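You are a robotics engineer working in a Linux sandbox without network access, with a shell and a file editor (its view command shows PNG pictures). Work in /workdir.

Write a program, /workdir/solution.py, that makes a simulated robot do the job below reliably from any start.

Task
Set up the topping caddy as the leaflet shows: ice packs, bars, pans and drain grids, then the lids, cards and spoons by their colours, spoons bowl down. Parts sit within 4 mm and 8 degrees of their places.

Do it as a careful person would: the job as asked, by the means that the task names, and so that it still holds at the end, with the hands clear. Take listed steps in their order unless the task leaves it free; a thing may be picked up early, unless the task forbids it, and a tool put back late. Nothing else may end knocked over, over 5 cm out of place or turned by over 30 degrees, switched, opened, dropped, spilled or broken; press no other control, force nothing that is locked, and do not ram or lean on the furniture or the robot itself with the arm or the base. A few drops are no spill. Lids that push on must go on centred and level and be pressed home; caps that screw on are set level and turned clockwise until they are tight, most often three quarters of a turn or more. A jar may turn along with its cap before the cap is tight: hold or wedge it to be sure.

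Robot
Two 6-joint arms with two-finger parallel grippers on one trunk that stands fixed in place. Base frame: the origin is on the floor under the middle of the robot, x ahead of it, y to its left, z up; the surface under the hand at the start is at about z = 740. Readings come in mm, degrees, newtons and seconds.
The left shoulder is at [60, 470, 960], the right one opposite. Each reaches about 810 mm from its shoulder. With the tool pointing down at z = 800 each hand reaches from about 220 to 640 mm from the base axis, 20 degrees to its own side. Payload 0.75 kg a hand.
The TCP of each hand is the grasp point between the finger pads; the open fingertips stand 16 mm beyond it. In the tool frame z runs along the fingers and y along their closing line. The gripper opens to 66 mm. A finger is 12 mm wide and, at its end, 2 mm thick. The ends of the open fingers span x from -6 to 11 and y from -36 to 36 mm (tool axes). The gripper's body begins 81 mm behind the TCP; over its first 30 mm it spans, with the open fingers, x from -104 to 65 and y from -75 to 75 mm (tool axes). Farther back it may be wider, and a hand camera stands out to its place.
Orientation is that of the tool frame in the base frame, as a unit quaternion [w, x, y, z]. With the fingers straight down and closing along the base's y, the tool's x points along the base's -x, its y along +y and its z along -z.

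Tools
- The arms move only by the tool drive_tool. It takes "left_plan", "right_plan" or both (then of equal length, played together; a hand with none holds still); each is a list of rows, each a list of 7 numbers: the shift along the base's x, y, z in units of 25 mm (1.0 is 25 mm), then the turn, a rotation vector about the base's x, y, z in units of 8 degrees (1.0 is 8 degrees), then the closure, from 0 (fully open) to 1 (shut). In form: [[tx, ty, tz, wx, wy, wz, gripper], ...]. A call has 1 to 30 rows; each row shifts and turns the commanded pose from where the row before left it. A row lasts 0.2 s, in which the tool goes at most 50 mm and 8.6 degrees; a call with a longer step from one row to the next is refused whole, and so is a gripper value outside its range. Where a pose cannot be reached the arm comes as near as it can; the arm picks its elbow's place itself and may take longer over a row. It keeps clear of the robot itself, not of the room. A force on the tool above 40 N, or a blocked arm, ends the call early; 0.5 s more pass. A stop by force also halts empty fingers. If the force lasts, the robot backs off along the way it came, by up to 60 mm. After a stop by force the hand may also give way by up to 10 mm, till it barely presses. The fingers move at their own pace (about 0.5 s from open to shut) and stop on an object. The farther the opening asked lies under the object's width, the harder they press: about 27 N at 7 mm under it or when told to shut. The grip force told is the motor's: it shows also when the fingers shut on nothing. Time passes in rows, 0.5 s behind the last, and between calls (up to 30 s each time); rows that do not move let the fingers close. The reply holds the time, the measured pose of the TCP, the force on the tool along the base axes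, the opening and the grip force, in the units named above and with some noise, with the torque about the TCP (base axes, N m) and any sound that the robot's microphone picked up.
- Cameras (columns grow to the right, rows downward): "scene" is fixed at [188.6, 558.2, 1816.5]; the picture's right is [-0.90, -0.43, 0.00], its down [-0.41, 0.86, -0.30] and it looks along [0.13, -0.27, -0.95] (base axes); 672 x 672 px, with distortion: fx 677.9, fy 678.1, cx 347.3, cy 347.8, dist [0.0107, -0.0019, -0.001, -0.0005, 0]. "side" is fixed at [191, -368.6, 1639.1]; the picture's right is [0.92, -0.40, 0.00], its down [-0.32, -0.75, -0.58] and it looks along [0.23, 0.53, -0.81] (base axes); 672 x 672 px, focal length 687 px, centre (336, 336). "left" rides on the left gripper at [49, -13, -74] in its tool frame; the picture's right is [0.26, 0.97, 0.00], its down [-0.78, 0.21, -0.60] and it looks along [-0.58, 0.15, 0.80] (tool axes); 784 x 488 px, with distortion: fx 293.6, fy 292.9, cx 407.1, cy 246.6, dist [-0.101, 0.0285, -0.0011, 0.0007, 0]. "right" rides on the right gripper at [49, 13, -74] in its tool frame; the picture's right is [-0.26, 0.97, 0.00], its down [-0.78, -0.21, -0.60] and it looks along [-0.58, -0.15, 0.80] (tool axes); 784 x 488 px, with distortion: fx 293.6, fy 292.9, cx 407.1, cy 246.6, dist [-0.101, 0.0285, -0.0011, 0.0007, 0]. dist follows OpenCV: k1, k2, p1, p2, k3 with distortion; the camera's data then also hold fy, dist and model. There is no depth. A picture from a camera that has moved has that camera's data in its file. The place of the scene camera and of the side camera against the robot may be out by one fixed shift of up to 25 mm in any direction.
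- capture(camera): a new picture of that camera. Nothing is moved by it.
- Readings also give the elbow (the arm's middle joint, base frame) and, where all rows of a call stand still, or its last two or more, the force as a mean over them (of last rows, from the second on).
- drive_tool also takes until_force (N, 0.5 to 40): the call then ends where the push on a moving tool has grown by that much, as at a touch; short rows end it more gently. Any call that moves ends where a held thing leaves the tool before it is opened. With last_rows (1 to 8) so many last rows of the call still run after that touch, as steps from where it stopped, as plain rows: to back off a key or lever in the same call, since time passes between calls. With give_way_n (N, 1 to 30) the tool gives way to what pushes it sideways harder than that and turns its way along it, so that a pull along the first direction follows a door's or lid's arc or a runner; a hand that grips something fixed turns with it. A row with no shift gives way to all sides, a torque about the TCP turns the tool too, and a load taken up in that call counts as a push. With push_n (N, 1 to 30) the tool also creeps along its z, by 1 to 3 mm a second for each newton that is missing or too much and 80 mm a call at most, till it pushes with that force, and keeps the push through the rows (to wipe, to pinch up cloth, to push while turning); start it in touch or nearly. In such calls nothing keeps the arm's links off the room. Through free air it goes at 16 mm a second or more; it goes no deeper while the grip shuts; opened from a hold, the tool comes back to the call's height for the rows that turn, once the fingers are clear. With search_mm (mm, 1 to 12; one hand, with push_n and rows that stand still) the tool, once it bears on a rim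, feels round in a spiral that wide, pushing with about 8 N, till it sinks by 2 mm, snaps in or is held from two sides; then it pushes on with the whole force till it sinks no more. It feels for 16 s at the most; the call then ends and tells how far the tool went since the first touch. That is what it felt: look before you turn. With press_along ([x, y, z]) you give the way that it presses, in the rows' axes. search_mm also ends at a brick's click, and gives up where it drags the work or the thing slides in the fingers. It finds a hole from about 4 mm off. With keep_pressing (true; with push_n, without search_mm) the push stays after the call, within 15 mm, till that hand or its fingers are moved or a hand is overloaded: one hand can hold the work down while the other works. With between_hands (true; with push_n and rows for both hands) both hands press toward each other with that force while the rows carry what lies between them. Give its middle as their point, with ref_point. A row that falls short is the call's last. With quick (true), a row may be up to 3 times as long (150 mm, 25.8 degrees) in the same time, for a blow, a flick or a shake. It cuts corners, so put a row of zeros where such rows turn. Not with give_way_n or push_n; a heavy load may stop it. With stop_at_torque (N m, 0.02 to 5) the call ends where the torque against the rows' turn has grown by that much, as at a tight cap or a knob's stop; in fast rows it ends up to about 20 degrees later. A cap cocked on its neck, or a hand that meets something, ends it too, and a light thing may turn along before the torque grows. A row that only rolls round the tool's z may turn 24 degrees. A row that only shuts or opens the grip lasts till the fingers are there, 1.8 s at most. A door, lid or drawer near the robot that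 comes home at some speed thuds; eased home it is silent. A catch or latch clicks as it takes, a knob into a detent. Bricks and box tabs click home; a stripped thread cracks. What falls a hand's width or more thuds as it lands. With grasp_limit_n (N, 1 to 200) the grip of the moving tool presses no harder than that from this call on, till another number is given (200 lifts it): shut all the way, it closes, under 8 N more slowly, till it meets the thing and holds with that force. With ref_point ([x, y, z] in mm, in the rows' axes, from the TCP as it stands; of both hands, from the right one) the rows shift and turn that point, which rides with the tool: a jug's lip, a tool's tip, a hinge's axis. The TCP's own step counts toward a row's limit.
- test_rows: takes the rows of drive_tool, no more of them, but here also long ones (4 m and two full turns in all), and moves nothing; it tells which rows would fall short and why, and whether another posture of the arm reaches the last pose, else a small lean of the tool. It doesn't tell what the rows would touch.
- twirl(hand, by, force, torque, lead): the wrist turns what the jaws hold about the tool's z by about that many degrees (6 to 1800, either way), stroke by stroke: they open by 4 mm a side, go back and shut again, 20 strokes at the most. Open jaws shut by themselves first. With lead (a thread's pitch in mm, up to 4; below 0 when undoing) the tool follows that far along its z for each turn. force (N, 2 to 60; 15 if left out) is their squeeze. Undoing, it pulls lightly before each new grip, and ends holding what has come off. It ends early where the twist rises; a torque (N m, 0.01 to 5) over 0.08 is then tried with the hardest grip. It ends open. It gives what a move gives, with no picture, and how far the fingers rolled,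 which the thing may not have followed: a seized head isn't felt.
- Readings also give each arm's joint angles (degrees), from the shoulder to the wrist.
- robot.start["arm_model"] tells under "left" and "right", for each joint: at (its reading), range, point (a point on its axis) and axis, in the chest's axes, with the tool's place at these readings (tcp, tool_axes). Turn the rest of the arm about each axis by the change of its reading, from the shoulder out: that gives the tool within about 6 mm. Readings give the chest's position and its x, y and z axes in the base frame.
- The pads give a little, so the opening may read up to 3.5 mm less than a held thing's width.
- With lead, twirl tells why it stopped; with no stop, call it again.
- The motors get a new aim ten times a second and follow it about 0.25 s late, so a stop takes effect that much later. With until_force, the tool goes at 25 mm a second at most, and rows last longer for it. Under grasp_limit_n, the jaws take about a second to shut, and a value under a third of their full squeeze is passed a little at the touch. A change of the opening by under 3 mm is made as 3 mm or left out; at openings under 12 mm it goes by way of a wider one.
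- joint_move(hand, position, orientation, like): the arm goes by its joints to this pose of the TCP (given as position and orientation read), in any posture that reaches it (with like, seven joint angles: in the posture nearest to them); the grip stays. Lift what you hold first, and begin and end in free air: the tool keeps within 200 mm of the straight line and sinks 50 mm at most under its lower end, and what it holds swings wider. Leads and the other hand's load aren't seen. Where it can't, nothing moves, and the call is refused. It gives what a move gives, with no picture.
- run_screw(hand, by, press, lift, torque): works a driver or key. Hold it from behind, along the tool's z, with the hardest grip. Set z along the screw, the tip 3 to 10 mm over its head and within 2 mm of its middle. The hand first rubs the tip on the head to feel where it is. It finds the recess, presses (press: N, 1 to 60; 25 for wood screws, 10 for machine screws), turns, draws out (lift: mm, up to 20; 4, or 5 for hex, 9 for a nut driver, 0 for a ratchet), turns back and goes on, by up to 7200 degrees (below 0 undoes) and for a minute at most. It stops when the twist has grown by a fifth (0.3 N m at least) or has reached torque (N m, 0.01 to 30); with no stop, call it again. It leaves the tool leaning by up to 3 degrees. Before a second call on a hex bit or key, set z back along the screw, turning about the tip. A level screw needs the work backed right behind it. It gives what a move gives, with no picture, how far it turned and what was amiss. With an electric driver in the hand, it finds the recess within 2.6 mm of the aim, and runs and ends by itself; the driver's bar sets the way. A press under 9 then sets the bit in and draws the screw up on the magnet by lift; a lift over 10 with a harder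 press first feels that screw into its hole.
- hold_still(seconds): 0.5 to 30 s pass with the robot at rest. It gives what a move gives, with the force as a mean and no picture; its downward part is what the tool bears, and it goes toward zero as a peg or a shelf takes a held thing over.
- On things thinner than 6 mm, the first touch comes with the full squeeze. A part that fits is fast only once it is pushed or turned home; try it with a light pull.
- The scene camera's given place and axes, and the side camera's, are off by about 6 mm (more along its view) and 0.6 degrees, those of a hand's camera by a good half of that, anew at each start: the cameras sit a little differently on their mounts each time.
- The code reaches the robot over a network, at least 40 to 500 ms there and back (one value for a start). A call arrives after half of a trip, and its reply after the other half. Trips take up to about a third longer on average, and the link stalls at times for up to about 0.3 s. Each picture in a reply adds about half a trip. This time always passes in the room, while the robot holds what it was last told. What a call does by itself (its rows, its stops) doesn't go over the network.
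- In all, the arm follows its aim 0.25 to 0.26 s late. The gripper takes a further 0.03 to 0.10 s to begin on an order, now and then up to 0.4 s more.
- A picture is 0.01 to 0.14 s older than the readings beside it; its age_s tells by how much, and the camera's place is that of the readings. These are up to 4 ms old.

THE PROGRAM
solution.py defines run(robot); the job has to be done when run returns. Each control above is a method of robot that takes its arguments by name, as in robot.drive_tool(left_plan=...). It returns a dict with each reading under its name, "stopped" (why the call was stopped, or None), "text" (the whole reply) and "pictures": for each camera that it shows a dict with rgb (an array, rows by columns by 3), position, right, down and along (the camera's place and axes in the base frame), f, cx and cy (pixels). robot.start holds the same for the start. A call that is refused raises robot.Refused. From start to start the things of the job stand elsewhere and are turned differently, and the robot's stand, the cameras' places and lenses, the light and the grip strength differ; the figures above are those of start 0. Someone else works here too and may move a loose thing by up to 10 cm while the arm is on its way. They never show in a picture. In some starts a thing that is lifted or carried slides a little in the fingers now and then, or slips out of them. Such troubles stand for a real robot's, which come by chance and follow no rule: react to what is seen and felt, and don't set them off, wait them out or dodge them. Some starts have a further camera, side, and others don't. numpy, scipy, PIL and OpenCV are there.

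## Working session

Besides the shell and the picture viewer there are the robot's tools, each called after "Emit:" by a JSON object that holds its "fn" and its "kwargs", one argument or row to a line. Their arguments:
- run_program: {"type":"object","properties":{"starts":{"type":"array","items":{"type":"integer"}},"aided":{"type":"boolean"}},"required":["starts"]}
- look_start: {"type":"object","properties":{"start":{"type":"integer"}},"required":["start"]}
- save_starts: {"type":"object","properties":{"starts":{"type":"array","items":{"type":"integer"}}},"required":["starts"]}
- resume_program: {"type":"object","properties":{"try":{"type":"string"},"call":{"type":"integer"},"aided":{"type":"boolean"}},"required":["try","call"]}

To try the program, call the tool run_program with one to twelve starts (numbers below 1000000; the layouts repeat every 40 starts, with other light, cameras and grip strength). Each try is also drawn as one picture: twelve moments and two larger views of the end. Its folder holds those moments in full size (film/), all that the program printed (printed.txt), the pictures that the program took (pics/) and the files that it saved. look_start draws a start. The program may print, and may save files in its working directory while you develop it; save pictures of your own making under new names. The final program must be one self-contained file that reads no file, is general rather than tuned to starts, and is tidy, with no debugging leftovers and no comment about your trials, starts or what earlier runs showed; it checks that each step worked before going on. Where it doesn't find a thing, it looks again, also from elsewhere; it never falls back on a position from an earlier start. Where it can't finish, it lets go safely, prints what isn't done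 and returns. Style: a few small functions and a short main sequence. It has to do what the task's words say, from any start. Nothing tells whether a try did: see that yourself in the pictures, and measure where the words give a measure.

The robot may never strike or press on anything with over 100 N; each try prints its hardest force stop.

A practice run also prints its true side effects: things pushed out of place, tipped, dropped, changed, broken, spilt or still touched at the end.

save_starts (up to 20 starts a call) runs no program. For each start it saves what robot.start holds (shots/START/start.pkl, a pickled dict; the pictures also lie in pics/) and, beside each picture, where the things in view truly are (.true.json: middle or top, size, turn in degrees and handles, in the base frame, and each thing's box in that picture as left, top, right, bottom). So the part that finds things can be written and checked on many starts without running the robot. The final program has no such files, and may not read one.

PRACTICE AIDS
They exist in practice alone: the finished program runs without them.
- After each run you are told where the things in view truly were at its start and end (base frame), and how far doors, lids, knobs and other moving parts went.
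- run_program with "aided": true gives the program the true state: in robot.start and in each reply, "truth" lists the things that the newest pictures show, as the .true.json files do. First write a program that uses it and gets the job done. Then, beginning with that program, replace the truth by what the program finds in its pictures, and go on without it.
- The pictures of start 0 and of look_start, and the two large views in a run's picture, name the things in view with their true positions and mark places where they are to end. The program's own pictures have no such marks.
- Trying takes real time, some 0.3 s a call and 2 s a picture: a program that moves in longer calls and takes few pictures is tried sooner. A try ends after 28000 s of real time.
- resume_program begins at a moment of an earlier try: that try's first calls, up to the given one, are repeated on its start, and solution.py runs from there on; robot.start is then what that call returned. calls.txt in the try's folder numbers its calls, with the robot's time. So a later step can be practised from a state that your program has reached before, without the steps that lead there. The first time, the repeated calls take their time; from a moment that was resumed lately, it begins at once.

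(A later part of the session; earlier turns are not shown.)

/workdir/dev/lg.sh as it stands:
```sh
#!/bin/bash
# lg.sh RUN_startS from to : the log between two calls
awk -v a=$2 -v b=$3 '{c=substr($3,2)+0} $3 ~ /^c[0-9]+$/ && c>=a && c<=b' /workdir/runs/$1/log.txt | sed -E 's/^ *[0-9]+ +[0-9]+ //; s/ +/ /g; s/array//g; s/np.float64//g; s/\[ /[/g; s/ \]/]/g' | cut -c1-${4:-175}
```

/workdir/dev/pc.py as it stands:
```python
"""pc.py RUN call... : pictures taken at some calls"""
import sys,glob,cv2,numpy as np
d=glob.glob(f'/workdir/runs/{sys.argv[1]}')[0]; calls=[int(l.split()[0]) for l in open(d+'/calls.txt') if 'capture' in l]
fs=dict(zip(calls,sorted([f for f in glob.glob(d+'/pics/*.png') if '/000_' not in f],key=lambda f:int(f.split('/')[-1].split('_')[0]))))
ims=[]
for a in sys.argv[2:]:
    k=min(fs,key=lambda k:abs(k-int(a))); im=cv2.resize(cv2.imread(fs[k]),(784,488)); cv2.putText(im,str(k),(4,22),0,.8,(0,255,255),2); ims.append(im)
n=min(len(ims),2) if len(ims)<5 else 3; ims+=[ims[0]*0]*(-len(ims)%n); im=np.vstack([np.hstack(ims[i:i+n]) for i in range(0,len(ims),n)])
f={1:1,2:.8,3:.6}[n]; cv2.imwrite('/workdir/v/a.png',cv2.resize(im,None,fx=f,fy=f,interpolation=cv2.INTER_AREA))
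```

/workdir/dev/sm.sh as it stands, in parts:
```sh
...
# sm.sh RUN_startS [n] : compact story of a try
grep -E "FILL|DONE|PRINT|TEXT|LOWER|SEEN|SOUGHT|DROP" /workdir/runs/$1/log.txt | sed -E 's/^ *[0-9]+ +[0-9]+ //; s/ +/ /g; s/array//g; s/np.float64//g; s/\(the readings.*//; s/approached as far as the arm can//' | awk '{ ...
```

Emit:
{"fn": "run_program", "kwargs": {
  "starts": [43,44,49,54,59,60,67,71],
  "aided": true
}}

```text
start 43: the program ran to its end; ended at 1940 s after 910 calls; force stops 0; side effects: none; picture: runs/026_start43/film.png
truly, at the start (base frame, mm): topping caddy middle [474.0, 202.0, 775.0], turned 11.0 degrees; ice pack middle [580.0, -12.0, 754.0], turned -95.0 degrees; pan bar middle [422.0, -185.0, 756.0], turned -92.0 degrees; ice pack middle [577.0, -90.0, 754.0], turned -89.0 degrees; pan bar middle [390.0, -256.0, 755.0], turned -125.0 degrees; topping pan middle [408.0, 609.0, 769.0], turned -90.0 degrees; drain grid middle [425.0, -3.0, 758.0], turned -92.0 degrees; yellow pan lid middle [549.0, 515.0, 758.0], turned -90.0 degrees; cheese card middle [639.0, 427.0, 764.0], turned -90.0 degrees; yellow topping spoon middle [590.0, -188.0, 753.0], turned 88.0 degrees; topping pan middle [408.0, 515.0, 769.0], turned -90.0 degrees; drain grid middle [422.0, -69.0, 758.0], turned -92.0 degrees; green pan lid middle [549.0, 421.0, 758.0], turned -90.0 degrees; chives card middle [639.0, 603.0, 764.0], turned -90.0 degrees; green topping spoon middle [588.0, -226.0, 753.0], turned 88.0 degrees; topping pan middle [408.0, 421.0, 769.0], turned -90.0 degrees
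truly, at the end (base frame, mm): topping caddy middle [474.0, 202.0, 775.0], turned 11.0 degrees; ice pack middle [424.0, 199.0, 762.0], turned 11.0 degrees; pan bar middle [435.0, 203.0, 804.0], turned -169.0 degrees; ice pack middle [521.0, 218.0, 762.0], turned 10.0 degrees; pan bar middle [510.0, 217.0, 804.0], turned 11.0 degrees; topping pan middle [548.0, 223.0, 799.0], turned -169.0 degrees; drain grid middle [399.0, 195.0, 792.0], turned 11.0 degrees; yellow pan lid middle [398.0, 198.0, 831.0], turned -169.0 degrees; cheese card middle [415.0, 101.0, 772.0], turned 11.0 degrees; yellow topping spoon middle [384.0, 270.0, 814.0], turned 9.0 degrees; topping pan middle [472.0, 211.0, 799.0], turned -169.0 degrees; drain grid middle [473.0, 209.0, 792.0], turned 11.0 degrees; green pan lid middle [472.0, 212.0, 831.0], turned -169.0 degrees; chives card middle [490.0, 115.0, 772.0], turned -169.0 degrees; green topping spoon middle [458.0, 283.0, 815.0], turned 10.0 degrees; topping pan middle [397.0, 197.0, 799.0], turned 11.0 degrees
not in place: pan
calls 910 real 928 s, in robot 686 s, cpu 141 s rss 216

start 44: the program ran to its end; ended at 1749 s after 721 calls; force stops 0; side effects: none; picture: runs/026_start44/film.png
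truly, at the start (base frame, mm): topping caddy middle [515.0, 181.0, 775.0], turned 5.0 degrees; ice pack middle [623.0, -38.0, 754.0], turned -95.0 degrees; pan bar middle [467.0, -213.0, 756.0], turned -92.0 degrees; ice pack middle [620.0, -116.0, 754.0], turned -89.0 degrees; pan bar middle [455.0, -285.0, 746.0], turned -94.0 degrees; topping pan middle [458.0, 559.0, 769.0], turned -90.0 degrees; drain grid middle [468.0, -31.0, 758.0], turned -92.0 degrees; yellow pan lid middle [599.0, 465.0, 758.0], turned -90.0 degrees; cheese card middle [689.0, 377.0, 764.0], turned -90.0 degrees; yellow topping spoon middle [635.0, -215.0, 753.0], turned 88.0 degrees; topping pan middle [458.0, 465.0, 769.0], turned -90.0 degrees; drain grid middle [466.0, -97.0, 758.0], turned -92.0 degrees; green pan lid middle [599.0, 371.0, 758.0], turned -90.0 degrees; chives card middle [689.0, 553.0, 764.0], turned -90.0 degrees; green topping spoon middle [633.0, -253.0, 753.0], turned 88.0 degrees; topping pan middle [458.0, 371.0, 769.0], turned -90.0 degrees
truly, at the end (base frame, mm): topping caddy middle [484.0, 203.0, 775.0], turned 8.0 degrees; ice pack middle [436.0, 202.0, 762.0], turned 9.0 degrees; pan bar middle [446.0, 205.0, 804.0], turned 8.0 degrees; ice pack middle [535.0, 216.0, 762.0], turned 9.0 degrees; pan bar middle [521.0, 216.0, 804.0], turned 8.0 degrees; topping pan middle [560.0, 220.0, 799.0], turned -172.0 degrees; drain grid middle [412.0, 202.0, 792.0], turned 9.0 degrees; yellow pan lid middle [410.0, 201.0, 831.0], turned -171.0 degrees; cheese card middle [422.0, 104.0, 772.0], turned 8.0 degrees; yellow topping spoon middle [635.0, -215.0, 753.0], turned 88.0 degrees; topping pan middle [484.0, 210.0, 799.0], turned 9.0 degrees; drain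 grid middle [485.0, 211.0, 792.0], turned 9.0 degrees; green pan lid middle [485.0, 211.0, 831.0], turned -171.0 degrees; chives card middle [497.0, 114.0, 772.0], turned -172.0 degrees; green topping spoon middle [633.0, -253.0, 753.0], turned 88.0 degrees; topping pan middle [410.0, 201.0, 799.0], turned 8.0 degrees
not in place: red card, yellow spoon, green spoon, red spoon
calls 721 real 805 s, in robot 571 s, cpu 132 s rss 225

start 49: the program ran to its end; ended at 2096 s after 962 calls; force stops 0; side effects: none; picture: runs/026_start49/film.png
truly, at the start (base frame, mm): topping caddy middle [479.0, 102.0, 775.0], turned 15.0 degrees; ice pack middle [570.0, -92.0, 754.0], turned -92.0 degrees; pan bar middle [423.0, -274.0, 756.0], turned -89.0 degrees; ice pack middle [571.0, -170.0, 754.0], turned -86.0 degrees; pan bar middle [392.0, -345.0, 755.0], turned 119.0 degrees; topping pan middle [404.0, 512.0, 769.0], turned -91.0 degrees; drain grid middle [415.0, -92.0, 758.0], turned -89.0 degrees; yellow pan lid middle [543.0, 414.0, 758.0], turned -91.0 degrees; cheese card middle [631.0, 324.0, 764.0], turned -91.0 degrees; yellow topping spoon middle [590.0, -267.0, 753.0], turned 91.0 degrees; topping pan middle [402.0, 418.0, 769.0], turned -91.0 degrees; drain grid middle [416.0, -158.0, 758.0], turned -89.0 degrees; green pan lid middle [541.0, 320.0, 758.0], turned -91.0 degrees; chives card middle [635.0, 500.0, 764.0], turned -91.0 degrees; green topping spoon middle [591.0, -305.0, 753.0], turned 91.0 degrees; topping pan middle [400.0, 324.0, 769.0], turned -91.0 degrees
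truly, at the end (base frame, mm): topping caddy middle [451.0, 128.0, 775.0], turned 15.0 degrees; ice pack middle [403.0, 120.0, 762.0], turned 16.0 degrees; pan bar middle [413.0, 124.0, 804.0], turned -165.0 degrees; ice pack middle [499.0, 145.0, 762.0], turned 16.0 degrees; pan bar middle [486.0, 145.0, 804.0], turned 15.0 degrees; topping pan middle [523.0, 154.0, 799.0], turned 16.0 degrees; drain grid middle [378.0, 116.0, 792.0], turned -164.0 degrees; yellow pan lid middle [379.0, 115.0, 831.0], turned -164.0 degrees; cheese card middle [402.0, 22.0, 772.0], turned 15.0 degrees; yellow topping spoon middle [355.0, 191.0, 813.0], turned 15.0 degrees; topping pan middle [451.0, 134.0, 799.0], turned 16.0 degrees; drain grid middle [452.0, 134.0, 792.0], turned 16.0 degrees; green pan lid middle [451.0, 135.0, 831.0], turned -164.0 degrees; chives card middle [475.0, 42.0, 772.0], turned -165.0 degrees; green topping spoon middle [428.0, 209.0, 814.0], turned 16.0 degrees; topping pan middle [378.0, 115.0, 799.0], turned 16.0 degrees
not in place: pan
calls 962 real 997 s, in robot 749 s, cpu 146 s rss 219

start 54: the program ran to its end; ended at 1939 s after 881 calls; force stops 0; side effects: none; picture: runs/026_start54/film.png
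truly, at the start (base frame, mm): topping caddy middle [518.0, 96.0, 775.0], turned -97.0 degrees; ice pack middle [567.0, -95.0, 754.0], turned -93.0 degrees; pan bar middle [445.0, -344.0, 746.0], turned 88.0 degrees; ice pack middle [567.0, -173.0, 754.0], turned -87.0 degrees; pan bar middle [417.0, -311.0, 756.0], turned -90.0 degrees; topping pan middle [408.0, 509.0, 769.0], turned -90.0 degrees; drain grid middle [412.0, -93.0, 758.0], turned -90.0 degrees; yellow pan lid middle [549.0, 415.0, 758.0], turned -90.0 degrees; cheese card middle [639.0, 327.0, 764.0], turned -90.0 degrees; yellow topping spoon middle [584.0, -271.0, 753.0], turned 90.0 degrees; topping pan middle [408.0, 415.0, 769.0], turned -90.0 degrees; drain grid middle [412.0, -159.0, 758.0], turned -90.0 degrees; green pan lid middle [549.0, 321.0, 758.0], turned -90.0 degrees; chives card middle [639.0, 503.0, 764.0], turned -90.0 degrees; green topping spoon middle [584.0, -309.0, 753.0], turned 90.0 degrees; topping pan middle [408.0, 321.0, 769.0], turned -90.0 degrees
truly, at the end (base frame, mm): topping caddy middle [518.0, 95.0, 775.0], turned -97.0 degrees; ice pack middle [532.0, 145.0, 762.0], turned 83.0 degrees; pan bar middle [522.0, 57.0, 804.0], turned 83.0 degrees; ice pack middle [520.0, 44.0, 762.0], turned -96.0 degrees; pan bar middle [530.0, 133.0, 804.0], turned -97.0 degrees; topping pan middle [516.0, 19.0, 799.0], turned 84.0 degrees; drain grid middle [534.0, 169.0, 792.0], turned -96.0 degrees; yellow pan lid middle [535.0, 170.0, 831.0], turned -97.0 degrees; cheese card middle [439.0, 182.0, 772.0], turned 83.0 degrees; yellow topping spoon middle [610.0, 160.0, 814.0], turned -97.0 degrees; topping pan middle [527.0, 95.0, 799.0], turned 83.0 degrees; drain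 grid middle [529.0, 93.0, 792.0], turned 84.0 degrees; green pan lid middle [528.0, 94.0, 831.0], turned -97.0 degrees; chives card middle [430.0, 105.0, 772.0], turned 83.0 degrees; green topping spoon middle [601.0, 85.0, 814.0], turned -97.0 degrees; topping pan middle [534.0, 170.0, 799.0], turned -97.0 degrees
the caddy is set up
calls 881 real 913 s, in robot 666 s, cpu 147 s rss 225

start 59: the program ran to its end; ended at 2234 s after 1062 calls; force stops 0; side effects: none; picture: runs/026_start59/film.png
truly, at the start (base frame, mm): topping caddy middle [551.0, 168.0, 775.0], turned 99.0 degrees; ice pack middle [617.0, -45.0, 754.0], turned -93.0 degrees; pan bar middle [467.0, -225.0, 756.0], turned -90.0 degrees; ice pack middle [617.0, -123.0, 754.0], turned -87.0 degrees; pan bar middle [415.0, -305.0, 746.0], turned -87.0 degrees; topping pan middle [458.0, 559.0, 769.0], turned -90.0 degrees; drain grid middle [462.0, -43.0, 758.0], turned -90.0 degrees; yellow pan lid middle [599.0, 465.0, 758.0], turned -90.0 degrees; cheese card middle [689.0, 377.0, 764.0], turned -90.0 degrees; yellow topping spoon middle [635.0, -221.0, 753.0], turned 90.0 degrees; topping pan middle [458.0, 465.0, 769.0], turned -90.0 degrees; drain grid middle [462.0, -109.0, 758.0], turned -90.0 degrees; green pan lid middle [599.0, 371.0, 758.0], turned -90.0 degrees; chives card middle [689.0, 553.0, 764.0], turned -90.0 degrees; green topping spoon middle [635.0, -259.0, 753.0], turned 90.0 degrees; topping pan middle [458.0, 371.0, 769.0], turned -90.0 degrees
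truly, at the end (base frame, mm): topping caddy middle [518.0, 183.0, 775.0], turned 99.0 degrees; ice pack middle [525.0, 132.0, 762.0], turned 100.0 degrees; pan bar middle [519.0, 144.0, 804.0], turned 99.0 degrees; ice pack middle [507.0, 230.0, 762.0], turned -81.0 degrees; pan bar middle [506.0, 219.0, 804.0], turned -81.0 degrees; topping pan middle [501.0, 258.0, 799.0], turned 99.0 degrees; drain grid middle [526.0, 107.0, 792.0], turned -80.0 degrees; yellow pan lid middle [524.0, 108.0, 831.0], turned -80.0 degrees; cheese card middle [619.0, 122.0, 772.0], turned -81.0 degrees; yellow topping spoon middle [450.0, 96.0, 815.0], turned 100.0 degrees; topping pan middle [512.0, 184.0, 799.0], turned 99.0 degrees; drain grid middle [513.0, 183.0, 792.0], turned -81.0 degrees; green pan lid middle [512.0, 184.0, 831.0], turned -81.0 degrees; chives card middle [606.0, 199.0, 772.0], turned 100.0 degrees; green topping spoon middle [436.0, 169.0, 814.0], turned 99.0 degrees; topping pan middle [525.0, 107.0, 799.0], turned -80.0 degrees
not in place: pan
calls 1062 real 1072 s, in robot 804 s, cpu 167 s rss 217

start 60: the program ran to its end; ended at 922 s after 336 calls; force stops 0; side effects: caddy bar on the floor; picture: runs/026_start60/film.png
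truly, at the start (base frame, mm): topping caddy middle [529.0, 116.0, 775.0], turned 89.0 degrees; ice pack middle [568.0, -84.0, 754.0], turned -91.0 degrees; pan bar middle [426.0, -269.0, 756.0], turned -88.0 degrees; ice pack middle [571.0, -162.0, 754.0], turned -85.0 degrees; pan bar middle [427.0, -305.0, 756.0], turned -88.0 degrees; topping pan middle [408.0, 509.0, 769.0], turned -90.0 degrees; drain grid middle [413.0, -88.0, 758.0], turned -88.0 degrees; yellow pan lid middle [549.0, 415.0, 758.0], turned -90.0 degrees; cheese card middle [639.0, 327.0, 764.0], turned -90.0 degrees; yellow topping spoon middle [593.0, -259.0, 753.0], turned 92.0 degrees; topping pan middle [408.0, 415.0, 769.0], turned -90.0 degrees; drain grid middle [416.0, -154.0, 758.0], turned -88.0 degrees; green pan lid middle [549.0, 321.0, 758.0], turned -90.0 degrees; chives card middle [639.0, 503.0, 764.0], turned -90.0 degrees; green topping spoon middle [594.0, -297.0, 753.0], turned 92.0 degrees; topping pan middle [408.0, 321.0, 769.0], turned -90.0 degrees
truly, at the end (base frame, mm): topping caddy middle [529.0, 116.0, 775.0], turned 89.0 degrees; ice pack middle [522.0, 67.0, 762.0], turned 89.0 degrees; pan bar middle [196.0, 20.0, 6.0], turned -157.0 degrees; ice pack middle [524.0, 166.0, 762.0], turned -91.0 degrees; pan bar middle [427.0, -305.0, 756.0], turned -88.0 degrees; topping pan middle [408.0, 509.0, 769.0], turned -90.0 degrees; drain grid middle [413.0, -88.0, 758.0], turned -88.0 degrees; yellow pan lid middle [549.0, 415.0, 758.0], turned -90.0 degrees; cheese card middle [639.0, 327.0, 764.0], turned -90.0 degrees; yellow topping spoon middle [593.0, -259.0, 753.0], turned 92.0 degrees; topping pan middle [408.0, 415.0, 769.0], turned -90.0 degrees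; drain grid middle [416.0, -154.0, 758.0], turned -88.0 degrees; green pan lid middle [549.0, 321.0, 758.0], turned -90.0 degrees; chives card middle [639.0, 503.0, 764.0], turned -90.0 degrees; green topping spoon middle [594.0, -297.0, 753.0], turned 92.0 degrees; topping pan middle [408.0, 321.0, 769.0], turned -90.0 degrees
not in place: bar, bar, pan, pan, pan, drain grid, drain grid, drain grid, yellow lid, green lid, red lid, yellow card, green card, red card, yellow spoon, green spoon, red spoon
calls 336 real 600 s, in robot 282 s, cpu 197 s rss 306

start 67: the program ran to its end; ended at 2841 s after 1133 calls; force stops 0; side effects: none; picture: runs/026_start67/film.png
truly, at the start (base frame, mm): topping caddy middle [464.0, 93.0, 775.0], turned 11.0 degrees; ice pack middle [575.0, -110.0, 754.0], turned -92.0 degrees; pan bar middle [427.0, -293.0, 756.0], turned -89.0 degrees; ice pack middle [622.0, -192.0, 754.0], turned 92.0 degrees; pan bar middle [381.0, -343.0, 758.0], turned -108.0 degrees; topping pan middle [408.0, 509.0, 769.0], turned -90.0 degrees; drain grid middle [420.0, -111.0, 758.0], turned -89.0 degrees; yellow pan lid middle [549.0, 415.0, 758.0], turned -90.0 degrees; cheese card middle [639.0, 327.0, 764.0], turned -90.0 degrees; yellow topping spoon middle [595.0, -286.0, 753.0], turned 91.0 degrees; topping pan middle [408.0, 415.0, 769.0], turned -90.0 degrees; drain grid middle [421.0, -177.0, 758.0], turned -89.0 degrees; green pan lid middle [549.0, 321.0, 758.0], turned -90.0 degrees; chives card middle [639.0, 503.0, 764.0], turned -90.0 degrees; green topping spoon middle [595.0, -324.0, 753.0], turned 91.0 degrees; topping pan middle [408.0, 321.0, 769.0], turned -90.0 degrees
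truly, at the end (base frame, mm): topping caddy middle [436.0, 121.0, 775.0], turned 11.0 degrees; ice pack middle [388.0, 115.0, 762.0], turned 12.0 degrees; pan bar middle [398.0, 119.0, 804.0], turned 11.0 degrees; ice pack middle [485.0, 134.0, 762.0], turned -169.0 degrees; pan bar middle [472.0, 135.0, 804.0], turned 11.0 degrees; topping pan middle [508.0, 143.0, 799.0], turned 11.0 degrees; drain grid middle [363.0, 113.0, 792.0], turned -167.0 degrees; yellow pan lid middle [363.0, 112.0, 832.0], turned -168.0 degrees; cheese card middle [381.0, 18.0, 772.0], turned 11.0 degrees; yellow topping spoon middle [345.0, 189.0, 814.0], turned 12.0 degrees; topping pan middle [436.0, 128.0, 799.0], turned 11.0 degrees; drain grid middle [436.0, 127.0, 792.0], turned 11.0 degrees; green pan lid middle [436.0, 128.0, 831.0], turned -169.0 degrees; chives card middle [455.0, 34.0, 772.0], turned -169.0 degrees; green topping spoon middle [418.0, 203.0, 814.0], turned 12.0 degrees; topping pan middle [362.0, 111.0, 799.0], turned 12.0 degrees
not in place: pan
calls 1133 real 1240 s, in robot 938 s, cpu 196 s rss 255

start 71: the program ran to its end; ended at 1927 s after 794 calls; force stops 0; side effects: caddy spoon cheese on the floor; picture: runs/026_start71/film.png
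truly, at the start (base frame, mm): topping caddy middle [557.0, 201.0, 775.0], turned -175.0 degrees; ice pack middle [617.0, 5.0, 754.0], turned -93.0 degrees; pan bar middle [467.0, -175.0, 756.0], turned -90.0 degrees; ice pack middle [617.0, -73.0, 754.0], turned -87.0 degrees; pan bar middle [490.0, -250.0, 746.0], turned -82.0 degrees; topping pan middle [458.0, 609.0, 769.0], turned -90.0 degrees; drain grid middle [485.0, 39.0, 760.0], turned 101.0 degrees; yellow pan lid middle [599.0, 515.0, 758.0], turned -90.0 degrees; cheese card middle [689.0, 427.0, 764.0], turned -90.0 degrees; yellow topping spoon middle [634.0, -171.0, 753.0], turned 90.0 degrees; topping pan middle [458.0, 515.0, 769.0], turned -90.0 degrees; drain grid middle [462.0, -59.0, 758.0], turned -90.0 degrees; green pan lid middle [599.0, 421.0, 758.0], turned -90.0 degrees; chives card middle [689.0, 603.0, 764.0], turned -90.0 degrees; green topping spoon middle [634.0, -209.0, 753.0], turned 90.0 degrees; topping pan middle [458.0, 421.0, 769.0], turned -90.0 degrees
truly, at the end (base frame, mm): topping caddy middle [557.0, 201.0, 775.0], turned -175.0 degrees; ice pack middle [609.0, 197.0, 762.0], turned -174.0 degrees; pan bar middle [596.0, 198.0, 804.0], turned -175.0 degrees; ice pack middle [508.0, 190.0, 762.0], turned -175.0 degrees; pan bar middle [519.0, 191.0, 804.0], turned -175.0 degrees; topping pan middle [481.0, 188.0, 799.0], turned -175.0 degrees; drain grid middle [636.0, 202.0, 792.0], turned -174.0 degrees; yellow pan lid middle [635.0, 202.0, 831.0], turned -174.0 degrees; cheese card middle [626.0, 296.0, 772.0], turned 5.0 degrees; yellow topping spoon middle [176.0, 740.0, 4.0], turned -8.0 degrees; topping pan middle [558.0, 195.0, 799.0], turned 5.0 degrees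; drain grid middle [559.0, 195.0, 792.0], turned 5.0 degrees; green pan lid middle [559.0, 195.0, 831.0], turned -175.0 degrees; chives card middle [549.0, 290.0, 772.0], turned -175.0 degrees; green topping spoon middle [634.0, -209.0, 753.0], turned 90.0 degrees; topping pan middle [635.0, 202.0, 799.0], turned 5.0 degrees
not in place: pan, yellow spoon, green spoon, red spoon
calls 794 real 979 s, in robot 644 s, cpu 233 s rss 319
```

```bash
cd /workdir; for s in 43 44 49 54 59 60 67 71; do echo "== $s"; grep -E "PRINT|TEXT" runs/026_start$s/log.txt | sed -E 's/^ *[0-9]+ +[0-9]+ //; s/ +/ /g' | cut -c1-140 | head -14; done
```

```text
== 43
c199 PRINT the bar did not go in
c378 PRINT the drain grid does not sit right
c573 PRINT the yellow card did not go in
c814 PRINT the yellow spoon does not sit right
c846 PRINT the green spoon does not sit right
c910 PRINT not in place: pan
== 44
c63 PRINT the fingers did not get a good hold of the blue ice pack
c75 PRINT the fingers did not get a good hold of the blue ice pack
c560 PRINT the green lid did not go in
c620 PRINT the yellow card did not go in
c628 PRINT the yellow card did not go in
c636 PRINT the yellow card did not go in
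c703 PRINT the red card is not where it was
c720 PRINT no hand gets at the red card
c720 PRINT no hand gets at the red card
c720 PRINT no hand gets at the red card
c720 PRINT no hand gets at the red card
c720 PRINT no hand gets at the red card
c720 PRINT no hand gets at the red card
c720 PRINT no hand gets at the red card
== 49
c751 PRINT the yellow lid does not sit right
c769 PRINT the yellow spoon does not sit right
c772 PRINT the green spoon does not sit right
c830 PRINT the yellow spoon does not sit right
c859 PRINT the yellow spoon does not sit right
c876 PRINT the yellow spoon did not come along
c893 PRINT the yellow spoon did not come along
c962 PRINT not in place: pan
== 54
c200 PRINT the bar did not go in
c209 PRINT the bar did not go in
c219 PRINT the bar did not go in
c223 PRINT the bar has slid in the fingers
c237 PRINT the bar does not sit right
c319 PRINT the bar did not go in
c502 PRINT the drain grid is not where it was
c737 PRINT the yellow spoon did not go in
c881 PRINT the caddy is set up
== 59
c82 PRINT the blue ice pack is not where it was
c500 PRINT the yellow lid has slid in the fingers
c598 PRINT the yellow card did not go in
c717 PRINT the yellow spoon does not sit right
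c751 PRINT the yellow spoon does not sit right
c791 PRINT the yellow spoon does not sit right
c820 PRINT the yellow spoon does not sit right
c849 PRINT the yellow spoon does not sit right
c942 PRINT the red spoon does not sit right
c985 PRINT the red lid does not sit right
c997 PRINT the yellow spoon does not sit right
c1062 PRINT not in place: pan
== 60
c86 PRINT the fingers did not get a good hold of the blue ice pack
c94 PRINT the blue ice pack is not where it was
c153 TEXT stopped in row 9 (right hand): the held thing left the tool; the commanded pose is now the measured one
c153 PRINT the blue ice pack slipped out of the right hand
c259 TEXT heard: thud, thud stopped in row 10 (left hand): the held thing left the tool; the commanded pose is now the measured one
c259 PRINT the bar slipped out of the left hand
c335 PRINT the bar is not to be found
c336 PRINT not in place: bar, bar, pan, pan, pan, drain grid, drain grid, drain grid, yellow lid, green lid, red lid, yellow card, green car
== 67
c115 PRINT the blue ice pack is not where it was
c207 PRINT the bar did not go in
c216 PRINT the bar did not go in
c225 PRINT the bar did not go in
c233 PRINT the bar did not go in
c267 PRINT the bar did not go in
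c280 PRINT the bar does not sit right
c728 PRINT the red card did not go in
c737 PRINT the red card did not go in
c883 PRINT the red spoon did not go in
c904 PRINT the red spoon does not sit right
c958 PRINT the yellow spoon does not sit right
c992 PRINT the green spoon does not sit right
c1012 PRINT the green spoon did not come along
== 71
c262 PRINT the bar did not go in
c385 PRINT the drain grid does not sit right
c508 PRINT the yellow lid did not go in
c619 PRINT the green card did not go in
c650 PRINT the red card is not where it was
c721 PRINT the yellow spoon was lost between the hands
c766 TEXT heard: thud, thud, thud
c793 PRINT the yellow spoon is not to be found
c794 PRINT not in place: pan, yellow spoon, green spoon, red spoon
```

```bash
cd /workdir/dev; ./lg.sh 026_start60 225 262 190 | grep -v "fit#" | tail -32; ./lg.sh 026_start71 700 723 170 | tail -42
```

```text
c240 R go_on 7 miss [0.3 -0.3 -0.7] [-0.1 -0.1 0.] q [59.6 54.1 59.1 -2.6 66.5 -28.2] F [0 0 1]
c241 R go_on 5 miss [-0.1 0.5 0.1] [-0.1 -0.1 0.] q [59.8 54.5 59.1 -2.6 66.1 -28.] F [0 1 2]
c242 R go_on 6 miss [-1.1 -0.3 0.1] [0.1 -0.2 -0.] q [59.9 54.7 59.9 -2.5 65. -28.] F [0 0 1]
c243 R go_on 3 miss [0.2 1.6 2.1] [0.2 -0.2 -0.] q [59.9 55.2 59. -2.5 65.2 -28.] F [-4 -6 2]
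c243 -> ('LOWER', 'bar', np.True_, (0.8), 'true', None)
c243 let_go 
c244 R grip 23 gap 22.9 force 0.0 moved [0. 0.1 0.6 0.1 0.1 0.]
c245 R creep [346.6 1.1 779.1] d 21 miss [0.6 0.8 -0.1] [-0.1 0. -0.1] q [60 54 58 -3 68 -28] gap 22.9 F [1 2 -3]
c246 R follow [346.5 1.5 814.1] d 35 miss [0.4 -0.4 0.4] [-0.3 -0.1 -0.1] q [60 50 57 -3 72 -28] gap 65.9 F [2 3 -2]
c246 plan 
c246 -> ('PLAN', 'seat', 'left', (0.8), ([520.7, 78.2, 798.3, -0.1, -0. , -90.7]), 'hold', ([-0. , -16.4, 19.7, -124.7, 124.7, 5.4]))
c247 R follow [335.7 -518.6 980.] d 546 miss [3. -0.5 -0.1] [0.1 0. 0.] q [-9 -12 118 -2 73 2] gap 65.9 F [3 0 0]
c247 pick 
c248 L follow [343.5 96.5 791.9] d 463 miss [-2.5 -0.8 -0.6] [0.3 -0. -0.1] q [-36 35 120 -112 46 144] gap 65.9 F [-2 2 3]
c250 L follow [346.6 37.5 815.2] d 63 miss [-0.4 0.5 -1.1] [0.1 -0.2 -0.4] q [-55 40 77 -4 59 39] gap 65.9 F [0 0 2]
c251 close_on 
c252 L settle [348.7 36.8 778.7] d 35 miss [0.9 1.2 0.4] [-0.1 -0.4 -0.2] q [-55 43 79 -3 53 39] gap 22.9 F [-2 3 2]
c253 L go_on 4 miss [-0.7 -0.8 -0.6] [-0.1 -0.4 -0.4] q [-55.5 43.9 78.3 -3.3 52.8 38.7] F [-2 4 2]
c254 L go_on 3 miss [0.5 -0. 1.] [-0.1 -0.4 -0.4] q [-55.5 44.1 78. -3.3 52.9 38.7] F [-2 4 0]
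c255 L go_on 12 miss [-0.3 0.4 1.] [-0.2 -0.4 -0.2] q [-55.6 45.4 78.1 -3.3 51.3 38.5] F [-2 5 1]
c256 L grip 0 gap 10.7 force 33.3 moved [-1.2 0.5 0. -0. 0.2 -0.]
c257 L creep [347.8 31.5 791.7] d 30 miss [-0.3 -1.6 1.3] [-0.2 -0.3 0.1] q [-56 42 77 -3 55 38] gap 10.7 F [1 -3 -3]
c258 plan 
c258 -> ('PLAN', 'seat', 'left', (0.2), ([520.7, 78.2, 798.3, -0.1, -0. , -90.7]), 'hold', ([-0. , -15.7, 21.3, -125. , 124.9, 5.6]))
c258 seat 
c259 TEXT heard: thud, thud stopped in row 10 (left hand): the held thing left the tool; the commanded pose is now the measured one
c259 L follow [505. 78.4 853.6] d 176 miss [-59.1 -30.2 2.1] [0.8 -0.2 -35.7] q [-48 48 53 1 75 -10] gap 0.0 F [1 -1 0]
c259 PRINT the bar slipped out of the left hand
c259 seek 
c260 L follow [445.9 48.3 940.] d 84 miss [0.5 0.5 -2.3] [0.2 0. 0.2] q [-47 46 41 1 89 -9] gap 0.0 F [2 -2 -2]
c260 seek_about 
c261 L follow [357.8 29.3 929.8] d 91 miss [-0.3 1. -2.3] [0.4 0.2 -0.4] q [-61 33 69 16 72 9] gap 65.9 F [2 -4 0]
c706 L follow [446.4 77.4 946.9] d 457 miss [-0.2 -0.3 -1.3] [0.1 -0.2 -0.1] q [-43 27 77 -13 55 -54] gap 65.9 F [-3 3 0]
c707 R follow [490. -110. 840.] d 166 miss [-0.1 -0.4 -3.4] [-0.3 0.1 -0.3] q [26 45 79 54 60 31] gap 10.9 F [-2 0 2]
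c708 R follow [490. -40. 840.] d 71 miss [0.3 -0.2 0.4] [-0.1 -0. 0.] q [33 51 67 52 58 41] gap 10.9 F [-6 -4 1]
c709 fit#627 yellow spoon pic [709] sup 0.99 n 95 [-0.5 -0.1 -0.1 -0.1 -0.3 -0.1]
c709 fit#628 yellow spoon pic [709] sup 0.98 n 94 [-1.4 0.1 1. -0.2 0.4 -0.]
c710 L follow [449.4 -2.9 924.5] d 83 miss [-0. 1.5 0.4] [0.2 -0.3 -0.2] q [-49 40 58 -9 59 -63] gap 65.9 F [-5 5 0]
c711 fit#629 yellow spoon pic [711] sup 0.73 n 60 [-1.2 -1.8 0. -0.5 -0.2 0.]
c711 close_on 
c712 L settle [455.9 -12.5 902.9] d 25 miss [0.5 -1. -0.3] [0.1 -0.3 -0.2] q [-49 45 53 -9 59 -64] gap 15.7 F [-3 4 1]
c713 L go_on 5 miss [1.1 -0.8 1.8] [-0.1 -0.6 -0.2] q [-49.4 45.5 52.9 -8.4 58.6 -63.9] F [-2 1 1]
c714 L go_on 4 miss [0.3 -1.3 1.7] [-0.3 -0.6 -0.1] q [-49.6 45.8 53. -8.5 58. -64.] F [-1 3 1]
c715 L go_on 12 miss [-0.4 1.4 -0.4] [0. -0.4 -0.] q [-49.7 47.2 52.8 -8.4 57.1 -64.1] F [-3 3 0]
c716 L grip 0 gap 4.8 force 32.9 moved [-0. -0.8 0.4 0.3 -0.1 0.3]
c717 R grip 30 gap 29.8 force 0.0 moved [-1.1 0.7 1. 0. -0.2 -0.]
c718 R follow [499.3 -92.8 885.] d 70 miss [-0. 1. 0.5] [-0.1 0. 0.2] q [28 43 72 50 64 40] gap 29.8 F [6 3 -3]
c719 fit#630 yellow spoon pic [719] sup 0.00 n 0 [-0. -0. 0. 0. 0. 0.]
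c719 fit#631 yellow spoon pic [719] sup 0.00 n 0 [-0. -0. 0. 0. 0. 0.]
c719 fit#632 yellow spoon pic [719] sup 0.00 n 25 [-0. -0. -0. 0. 0. 0.]
c719 fit#633 yellow spoon pic [719] sup 0.00 n 23 [-0. -0. 0. 0. 0. 0.]
c719 fit#634 yellow spoon pic [719] sup 0.00 n 19 [-0. -0. -0. 0. 0. 0.]
c719 fit#635 yellow spoon pic [719] sup 0.00 n 14 [-0. 0. -0. 0. 0. 0.]
c719 fit#636 yellow spoon pic [719] sup 0.00 n 0 [-0. -0. 0. 0. 0. 0.]
c719 fit#637 yellow spoon pic [719] sup 0.00 n 26 [0. 0. 0. 0. 0. 0.]
c719 fit#638 yellow spoon pic [719] sup 0.00 n 53 [-0. -0. -0. 0. 0. 0.]
c719 fit#639 yellow spoon pic [719] sup 0.00 n 78 [0. 0. -0. 0. 0. 0.]
c719 fit#640 yellow spoon pic [719] sup 0.00 n 108 [-0. 0. -0. 0. 0. 0.]
c720 L follow [456.8 1.9 883.5] d 23 miss [1.1 0.3 -1.3] [-0.2 -0.5 0.1] q [-48 43 61 -9 53 -61] gap 4.8 F [1 0 1]
c721 fit#641 yellow spoon pic [721] sup 0.00 n 0 [-0. -0. 0. 0. 0. 0.]
c721 fit#642 yellow spoon pic [721] sup 0.00 n 0 [-0. -0. 0. 0. 0. 0.]
c721 fit#643 yellow spoon pic [721] sup 0.00 n 25 [-0. -0. -0. 0. 0. 0.]
c721 fit#644 yellow spoon pic [721] sup 0.00 n 23 [-0. -0. 0. 0. 0. 0.]
c721 fit#645 yellow spoon pic [721] sup 0.00 n 19 [-0. -0. -0. 0. 0. 0.]
c721 fit#646 yellow spoon pic [721] sup 0.00 n 14 [-0. 0. -0. 0. 0. 0.]
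c721 fit#647 yellow spoon pic [721] sup 0.00 n 0 [-0. -0. 0. 0. 0. 0.]
c721 fit#648 yellow spoon pic [721] sup 0.00 n 26 [0. 0. 0. 0. 0. 0.]
c721 fit#649 yellow spoon pic [721] sup 0.00 n 53 [-0. -0. -0. 0. 0. 0.]
c721 fit#650 yellow spoon pic [721] sup 0.00 n 78 [0. 0. -0. 0. 0. 0.]
c721 fit#651 yellow spoon pic [721] sup 0.00 n 108 [-0. 0. -0. 0. 0. 0.]
c721 PRINT the yellow spoon was lost between the hands
c721 seek 
c722 L follow [458. 1.8 940.] d 58 miss [0.8 0.9 -1.] [0.1 -0.1 0.1] q [-48 40 55 -8 61 -63] gap 4.8 F [1 -1 -2]
c723 R follow [499.3 -91.8 940.] d 54 miss [-0.2 -0.5 -0.6] [-0. 0. -0.2] q [28 39 69 48 68 47] gap 29.8 F [0 0 -2]
```

```bash
cd /workdir/dev; ./lg.sh 026_start44 694 720 230 | grep -vE " [LR] follow" | head -36; ./lg.sh 026_start71 650 705 200 | grep -E "SOUGHT|PLAN|PRINT|DONE"; python pc.py 026_start44 701 719
```

```text
c695 spot_caddy 
c695 -> 0.85
c695 plan 
c695 -> ('PLAN', 'seat', 'left', (4.4), ([575.4, 130.3, 752. , 0. , 0. , -171.5]), 'hold', ([0.3, 0. , 41.3, 178.5, 0. , -23.5]))
c695 pick 
c699 fit#508 red card pic [697, 699] sup 0.03 n 112 [2.5 0.2 0. 0. -0.1 -0.]
c699 fit#509 red card pic [697, 699] sup 0.40 n 90 [1.6 11.3 -14.5 1.2 0.7 -0.5]
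c699 fit#510 red card pic [697, 699] sup 0.14 n 103 [-0. -11.9 0.1 0.1 -0.2 -0.7]
c701 fit#511 red card pic [697, 699, 701] sup 0.00 n 158 [0.2 0. 0. 0. -0. -0.]
c701 fit#512 red card pic [697, 699, 701] sup 0.11 n 209 [2.2 -5.4 9.6 4.8 -3.2 -1.4]
c701 fit#513 red card pic [697, 699, 701] sup 0.09 n 150 [-0. -11.9 0.1 0.1 -0.2 -0.7]
c703 fit#514 red card pic [697, 699, 701, 703] sup 0.00 n 210 [0.2 0. 0. 0. -0. -0.]
c703 fit#515 red card pic [697, 699, 701, 703] sup 0.13 n 277 [2.3 -6.3 9.1 4.3 -4.5 1.2]
c703 fit#516 red card pic [697, 699, 701, 703] sup 0.07 n 201 [-0. -11.9 0.1 0.1 -0.2 -0.7]
c703 PRINT the red card is not where it was
c703 seek 
c704 seek_about 
c716 likeliest 
c716 -> ('LIKELY', 'red card', [('0.97/392 gap -1', ([693., 472., 756.]), ([0., 1., 0.])), ('0.76/191 gap -3', ([689., 474., 748.]), ([-0.1, 0.9, 0.4]))])
c716 likeliest 
c716 -> ('LIKELY', 'red card', [('0.97/392 gap -1', ([693., 472., 756.]), ([0., 1., 0.])), ('0.79/173 gap -8', ([691., 471., 745.]), ([0. , 0.8, 0.5]))])
c720 likeliest 
c720 -> ('LIKELY', 'red card', [('0.81/159 gap -2', ([694., 472., 756.]), ([0., 1., 0.])), ('0.79/68 gap -9', ([691., 473., 744.]), ([-0. , 0.8, 0.5]))])
c720 -> ('SOUGHT', 'red card', (([694., 472., 756.]), ([-0., 1., -0.])), 'true', [([497.0, 114.0, 772.0], -172.0, 0)])
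c720 plan 
c720 -> ('PLAN', 'seat', None, inf, None, 'hold', None)
c720 nudge 
c720 PRINT no hand gets at the red card
c720 plan 
c720 -> ('PLAN', 'seat', None, inf, None, 'hold', None)
c720 nudge 
c720 PRINT no hand gets at the red card
c720 plan 
c720 -> ('PLAN', 'seat', None, inf, None, 'hold', None)
c720 nudge 
c720 PRINT no hand gets at the red card
c650 PRINT the red card is not where it was
c667 -> ('SOUGHT', 'red card', (([685., 526., 764.]), ([0. , 0.1, 1.])), 'true', [([626.0, 296.0, 772.0], 5.0, 0)])
c667 -> ('PLAN', 'seat', 'left', (2.3), ([471.2, 288.9, 751.6, 0.1, 0.1, 5.6]), 'hold', ([4.5, 0. , 40.4, 0. , -170. , 0.]))
c678 -> ('PLAN', 'seat', 'left', (1.3), ([471.2, 288.9, 751.6, 0.1, 0.1, 5.6]), 'hold', ([3.5, -0.4, 38.3, 0.3, -171. , 0.1]))
c693 DONE red card [-0.2 -0.4 1.3 0.6 0.2 0.1] true (([-75.8, -0.3, 0.]), 'yaw', 0.0, 'tilt', 0)
c693 -> ('PLAN', 'hand over', 'right', (12.2), ([481.1, -24.8, 835.7, 68.5, -5.2, 49.8]), 'hold', ([-0. , -3.7, 17.7, 116.4, 116.4, -20.5]))
c705 -> ('PLAN', 'hand over', 'right', (9.9), ([481.3, -25.4, 835.6, 68.2, -5.3, 49.7]), 'hold', ([0.3, -3.6, 17.1, 116.5, 116.7, -20.3]))
```

View /workdir/v/a.png

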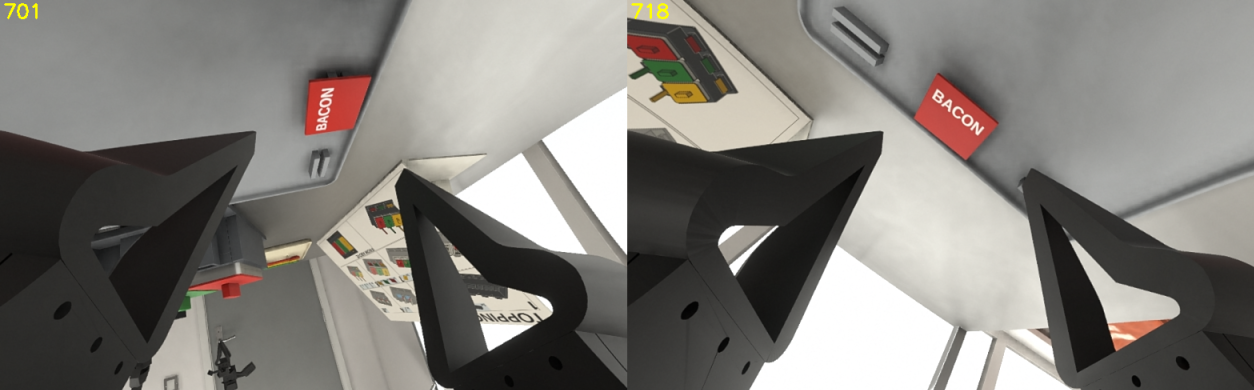

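```bash
cd /workdir/dev; ./lg.sh 026_start44 52 90 170 | grep -E "grip|PLAN|PRINT|go_on 12|fit#" | head -24;  ./lg.sh 026_start60 76 110 170 | grep -E "grip|PLAN|PRINT|go_on 12|SOUGHT"; grep -h "grip 0 gap 4[0-9]\|grip 0 gap 5[0-9]" ../runs/026*/log.txt | awk '{for(i=1;i<=NF;i++) if($i=="gap") printf "%s ",$(i+1)}'
```

```text
c55 fit#152 blue ice pack pic [53, 55] sup 0.97 n 247 [-1.2 0.9 2.1 -0.2 0.6 0.1]
c55 fit#153 blue ice pack pic [53, 55] sup 0.99 n 247 [-1.3 1. 2.2 -0.2 0.8 0.1]
c55 fit#154 blue ice pack pic [53, 55] sup 0.98 n 247 [-1.3 0.9 2.2 -0.2 0.7 0.1]
c55 fit#155 blue ice pack pic [55] sup 1.00 n 106 [-0.2 0.1 -0.1 0.2 -0.1 0.]
c59 R go_on 12 miss [0.6 0.1 -0.9] [0.1 0.1 -0.1] q [45.3 66.8 41.8 -28.7 44.2 54.2] F [-6 -7 1]
c60 R grip 0 gap 52.4 force 33.0 moved [-0.2 -0.8 -0.1 0.3 0.1 0.1]
c61 R grip 61 gap 61.3 force 0.1 moved [-1. 0.9 0.3 -0.3 -0.3 -0.2]
c63 PRINT the fingers did not get a good hold of the blue ice pack
c63 -> ('PLAN', 'put down', 'right', (15.6), ([415.9, 141. , 810. , 0. , -0. , 180.]), 'hold', ([-0. , 38.2, 22.5, 107.3, 107.3, -33.8]))
c67 fit#156 blue ice pack pic [65, 67] sup 0.94 n 244 [-0.3 -0.4 -0. -0. 0.5 -0.3]
c67 fit#157 blue ice pack pic [65, 67] sup 0.93 n 243 [-0.3 -0.4 -0. 0. 0.7 -0.3]
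c67 fit#158 blue ice pack pic [65, 67] sup 0.94 n 243 [-0.3 -0.4 -0. -0. 0.6 -0.3]
c67 fit#159 blue ice pack pic [67] sup 1.00 n 106 [-0.2 0.4 -0.2 0.2 -0.1 -0.]
c71 R go_on 12 miss [0.6 -0.7 -0.5] [0.1 0.1 0.] q [45.4 67.1 41.1 -29. 45. 54.3] F [-7 -6 1]
c72 R grip 0 gap 52.4 force 33.0 moved [-1. 0. 1. 0.1 -0.3 0.2]
c73 R grip 61 gap 61.3 force 0.1 moved [0.3 0. 0.1 0. 0.1 0.1]
c75 PRINT the fingers did not get a good hold of the blue ice pack
c75 -> ('PLAN', 'put down', 'right', (16.4), ([415.9, 141. , 810. , 0. , -0. , 180.]), 'hold', ([-0. , 27.1, 22.1, 104.1, 104.1, -37.9]))
c79 fit#160 blue ice pack pic [77, 79] sup 0.98 n 243 [0.3 -1.2 0. 0. 0.1 -0.3]
c79 fit#161 blue ice pack pic [77, 79] sup 0.97 n 243 [0.3 -1.2 0. 0.1 0.2 -0.3]
c79 fit#162 blue ice pack pic [77, 79] sup 0.97 n 243 [0.3 -1.2 0. 0. 0.2 -0.3]
c79 fit#163 blue ice pack pic [79] sup 1.00 n 109 [-0.2 0.2 -0.1 0.2 -0.2 -0.]
c83 R go_on 12 miss [-0.4 0.1 -0.7] [-0.2 0.1 0.1] q [45.7 68.1 41.2 -36.3 42. 60.2] F [-7 -6 2]
c84 R grip 0 gap 51.8 force 33.1 moved [-1.1 0.2 0.1 -0.2 0.1 -0.2]
c82 L go_on 12 miss [0.9 -0.5 -0.6] [0.2 -0. 0.1] q [-52.2 46.3 76.2 -9.3 50.7 44.2] F [-3 3 2]
c83 L grip 0 gap 0.0 force 26.0 moved [-1.9 0.4 0.1 -0.2 -0.3 0.1]
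c84 L grip 61 gap 61.4 force 0.2 moved [-0.1 -0. 0.1 0. 0. 0.]
c86 PRINT the fingers did not get a good hold of the blue ice pack
c86 -> ('PLAN', 'seat', 'left', (2.3), ([520.4, 65.3, 752. , 0. , 0. , 89.2]), 'hold', ([-0. , -1.5, 22.4, 122. , -122. , 10.7]))
c94 PRINT the blue ice pack is not where it was
50.4 49.4 49.4 49.4 52.4 52.4 51.8 49.3 49.3 49.3 49.2 49.2 49.2 49.2 49.3 49.3 49.3 49.3 50.3 49.2 49.2 49.2 50.0 49.2 49.2 49.2 49.2 49.3 49.3 49.3 49.3 49.6 49.3 49.3 49.3 
```

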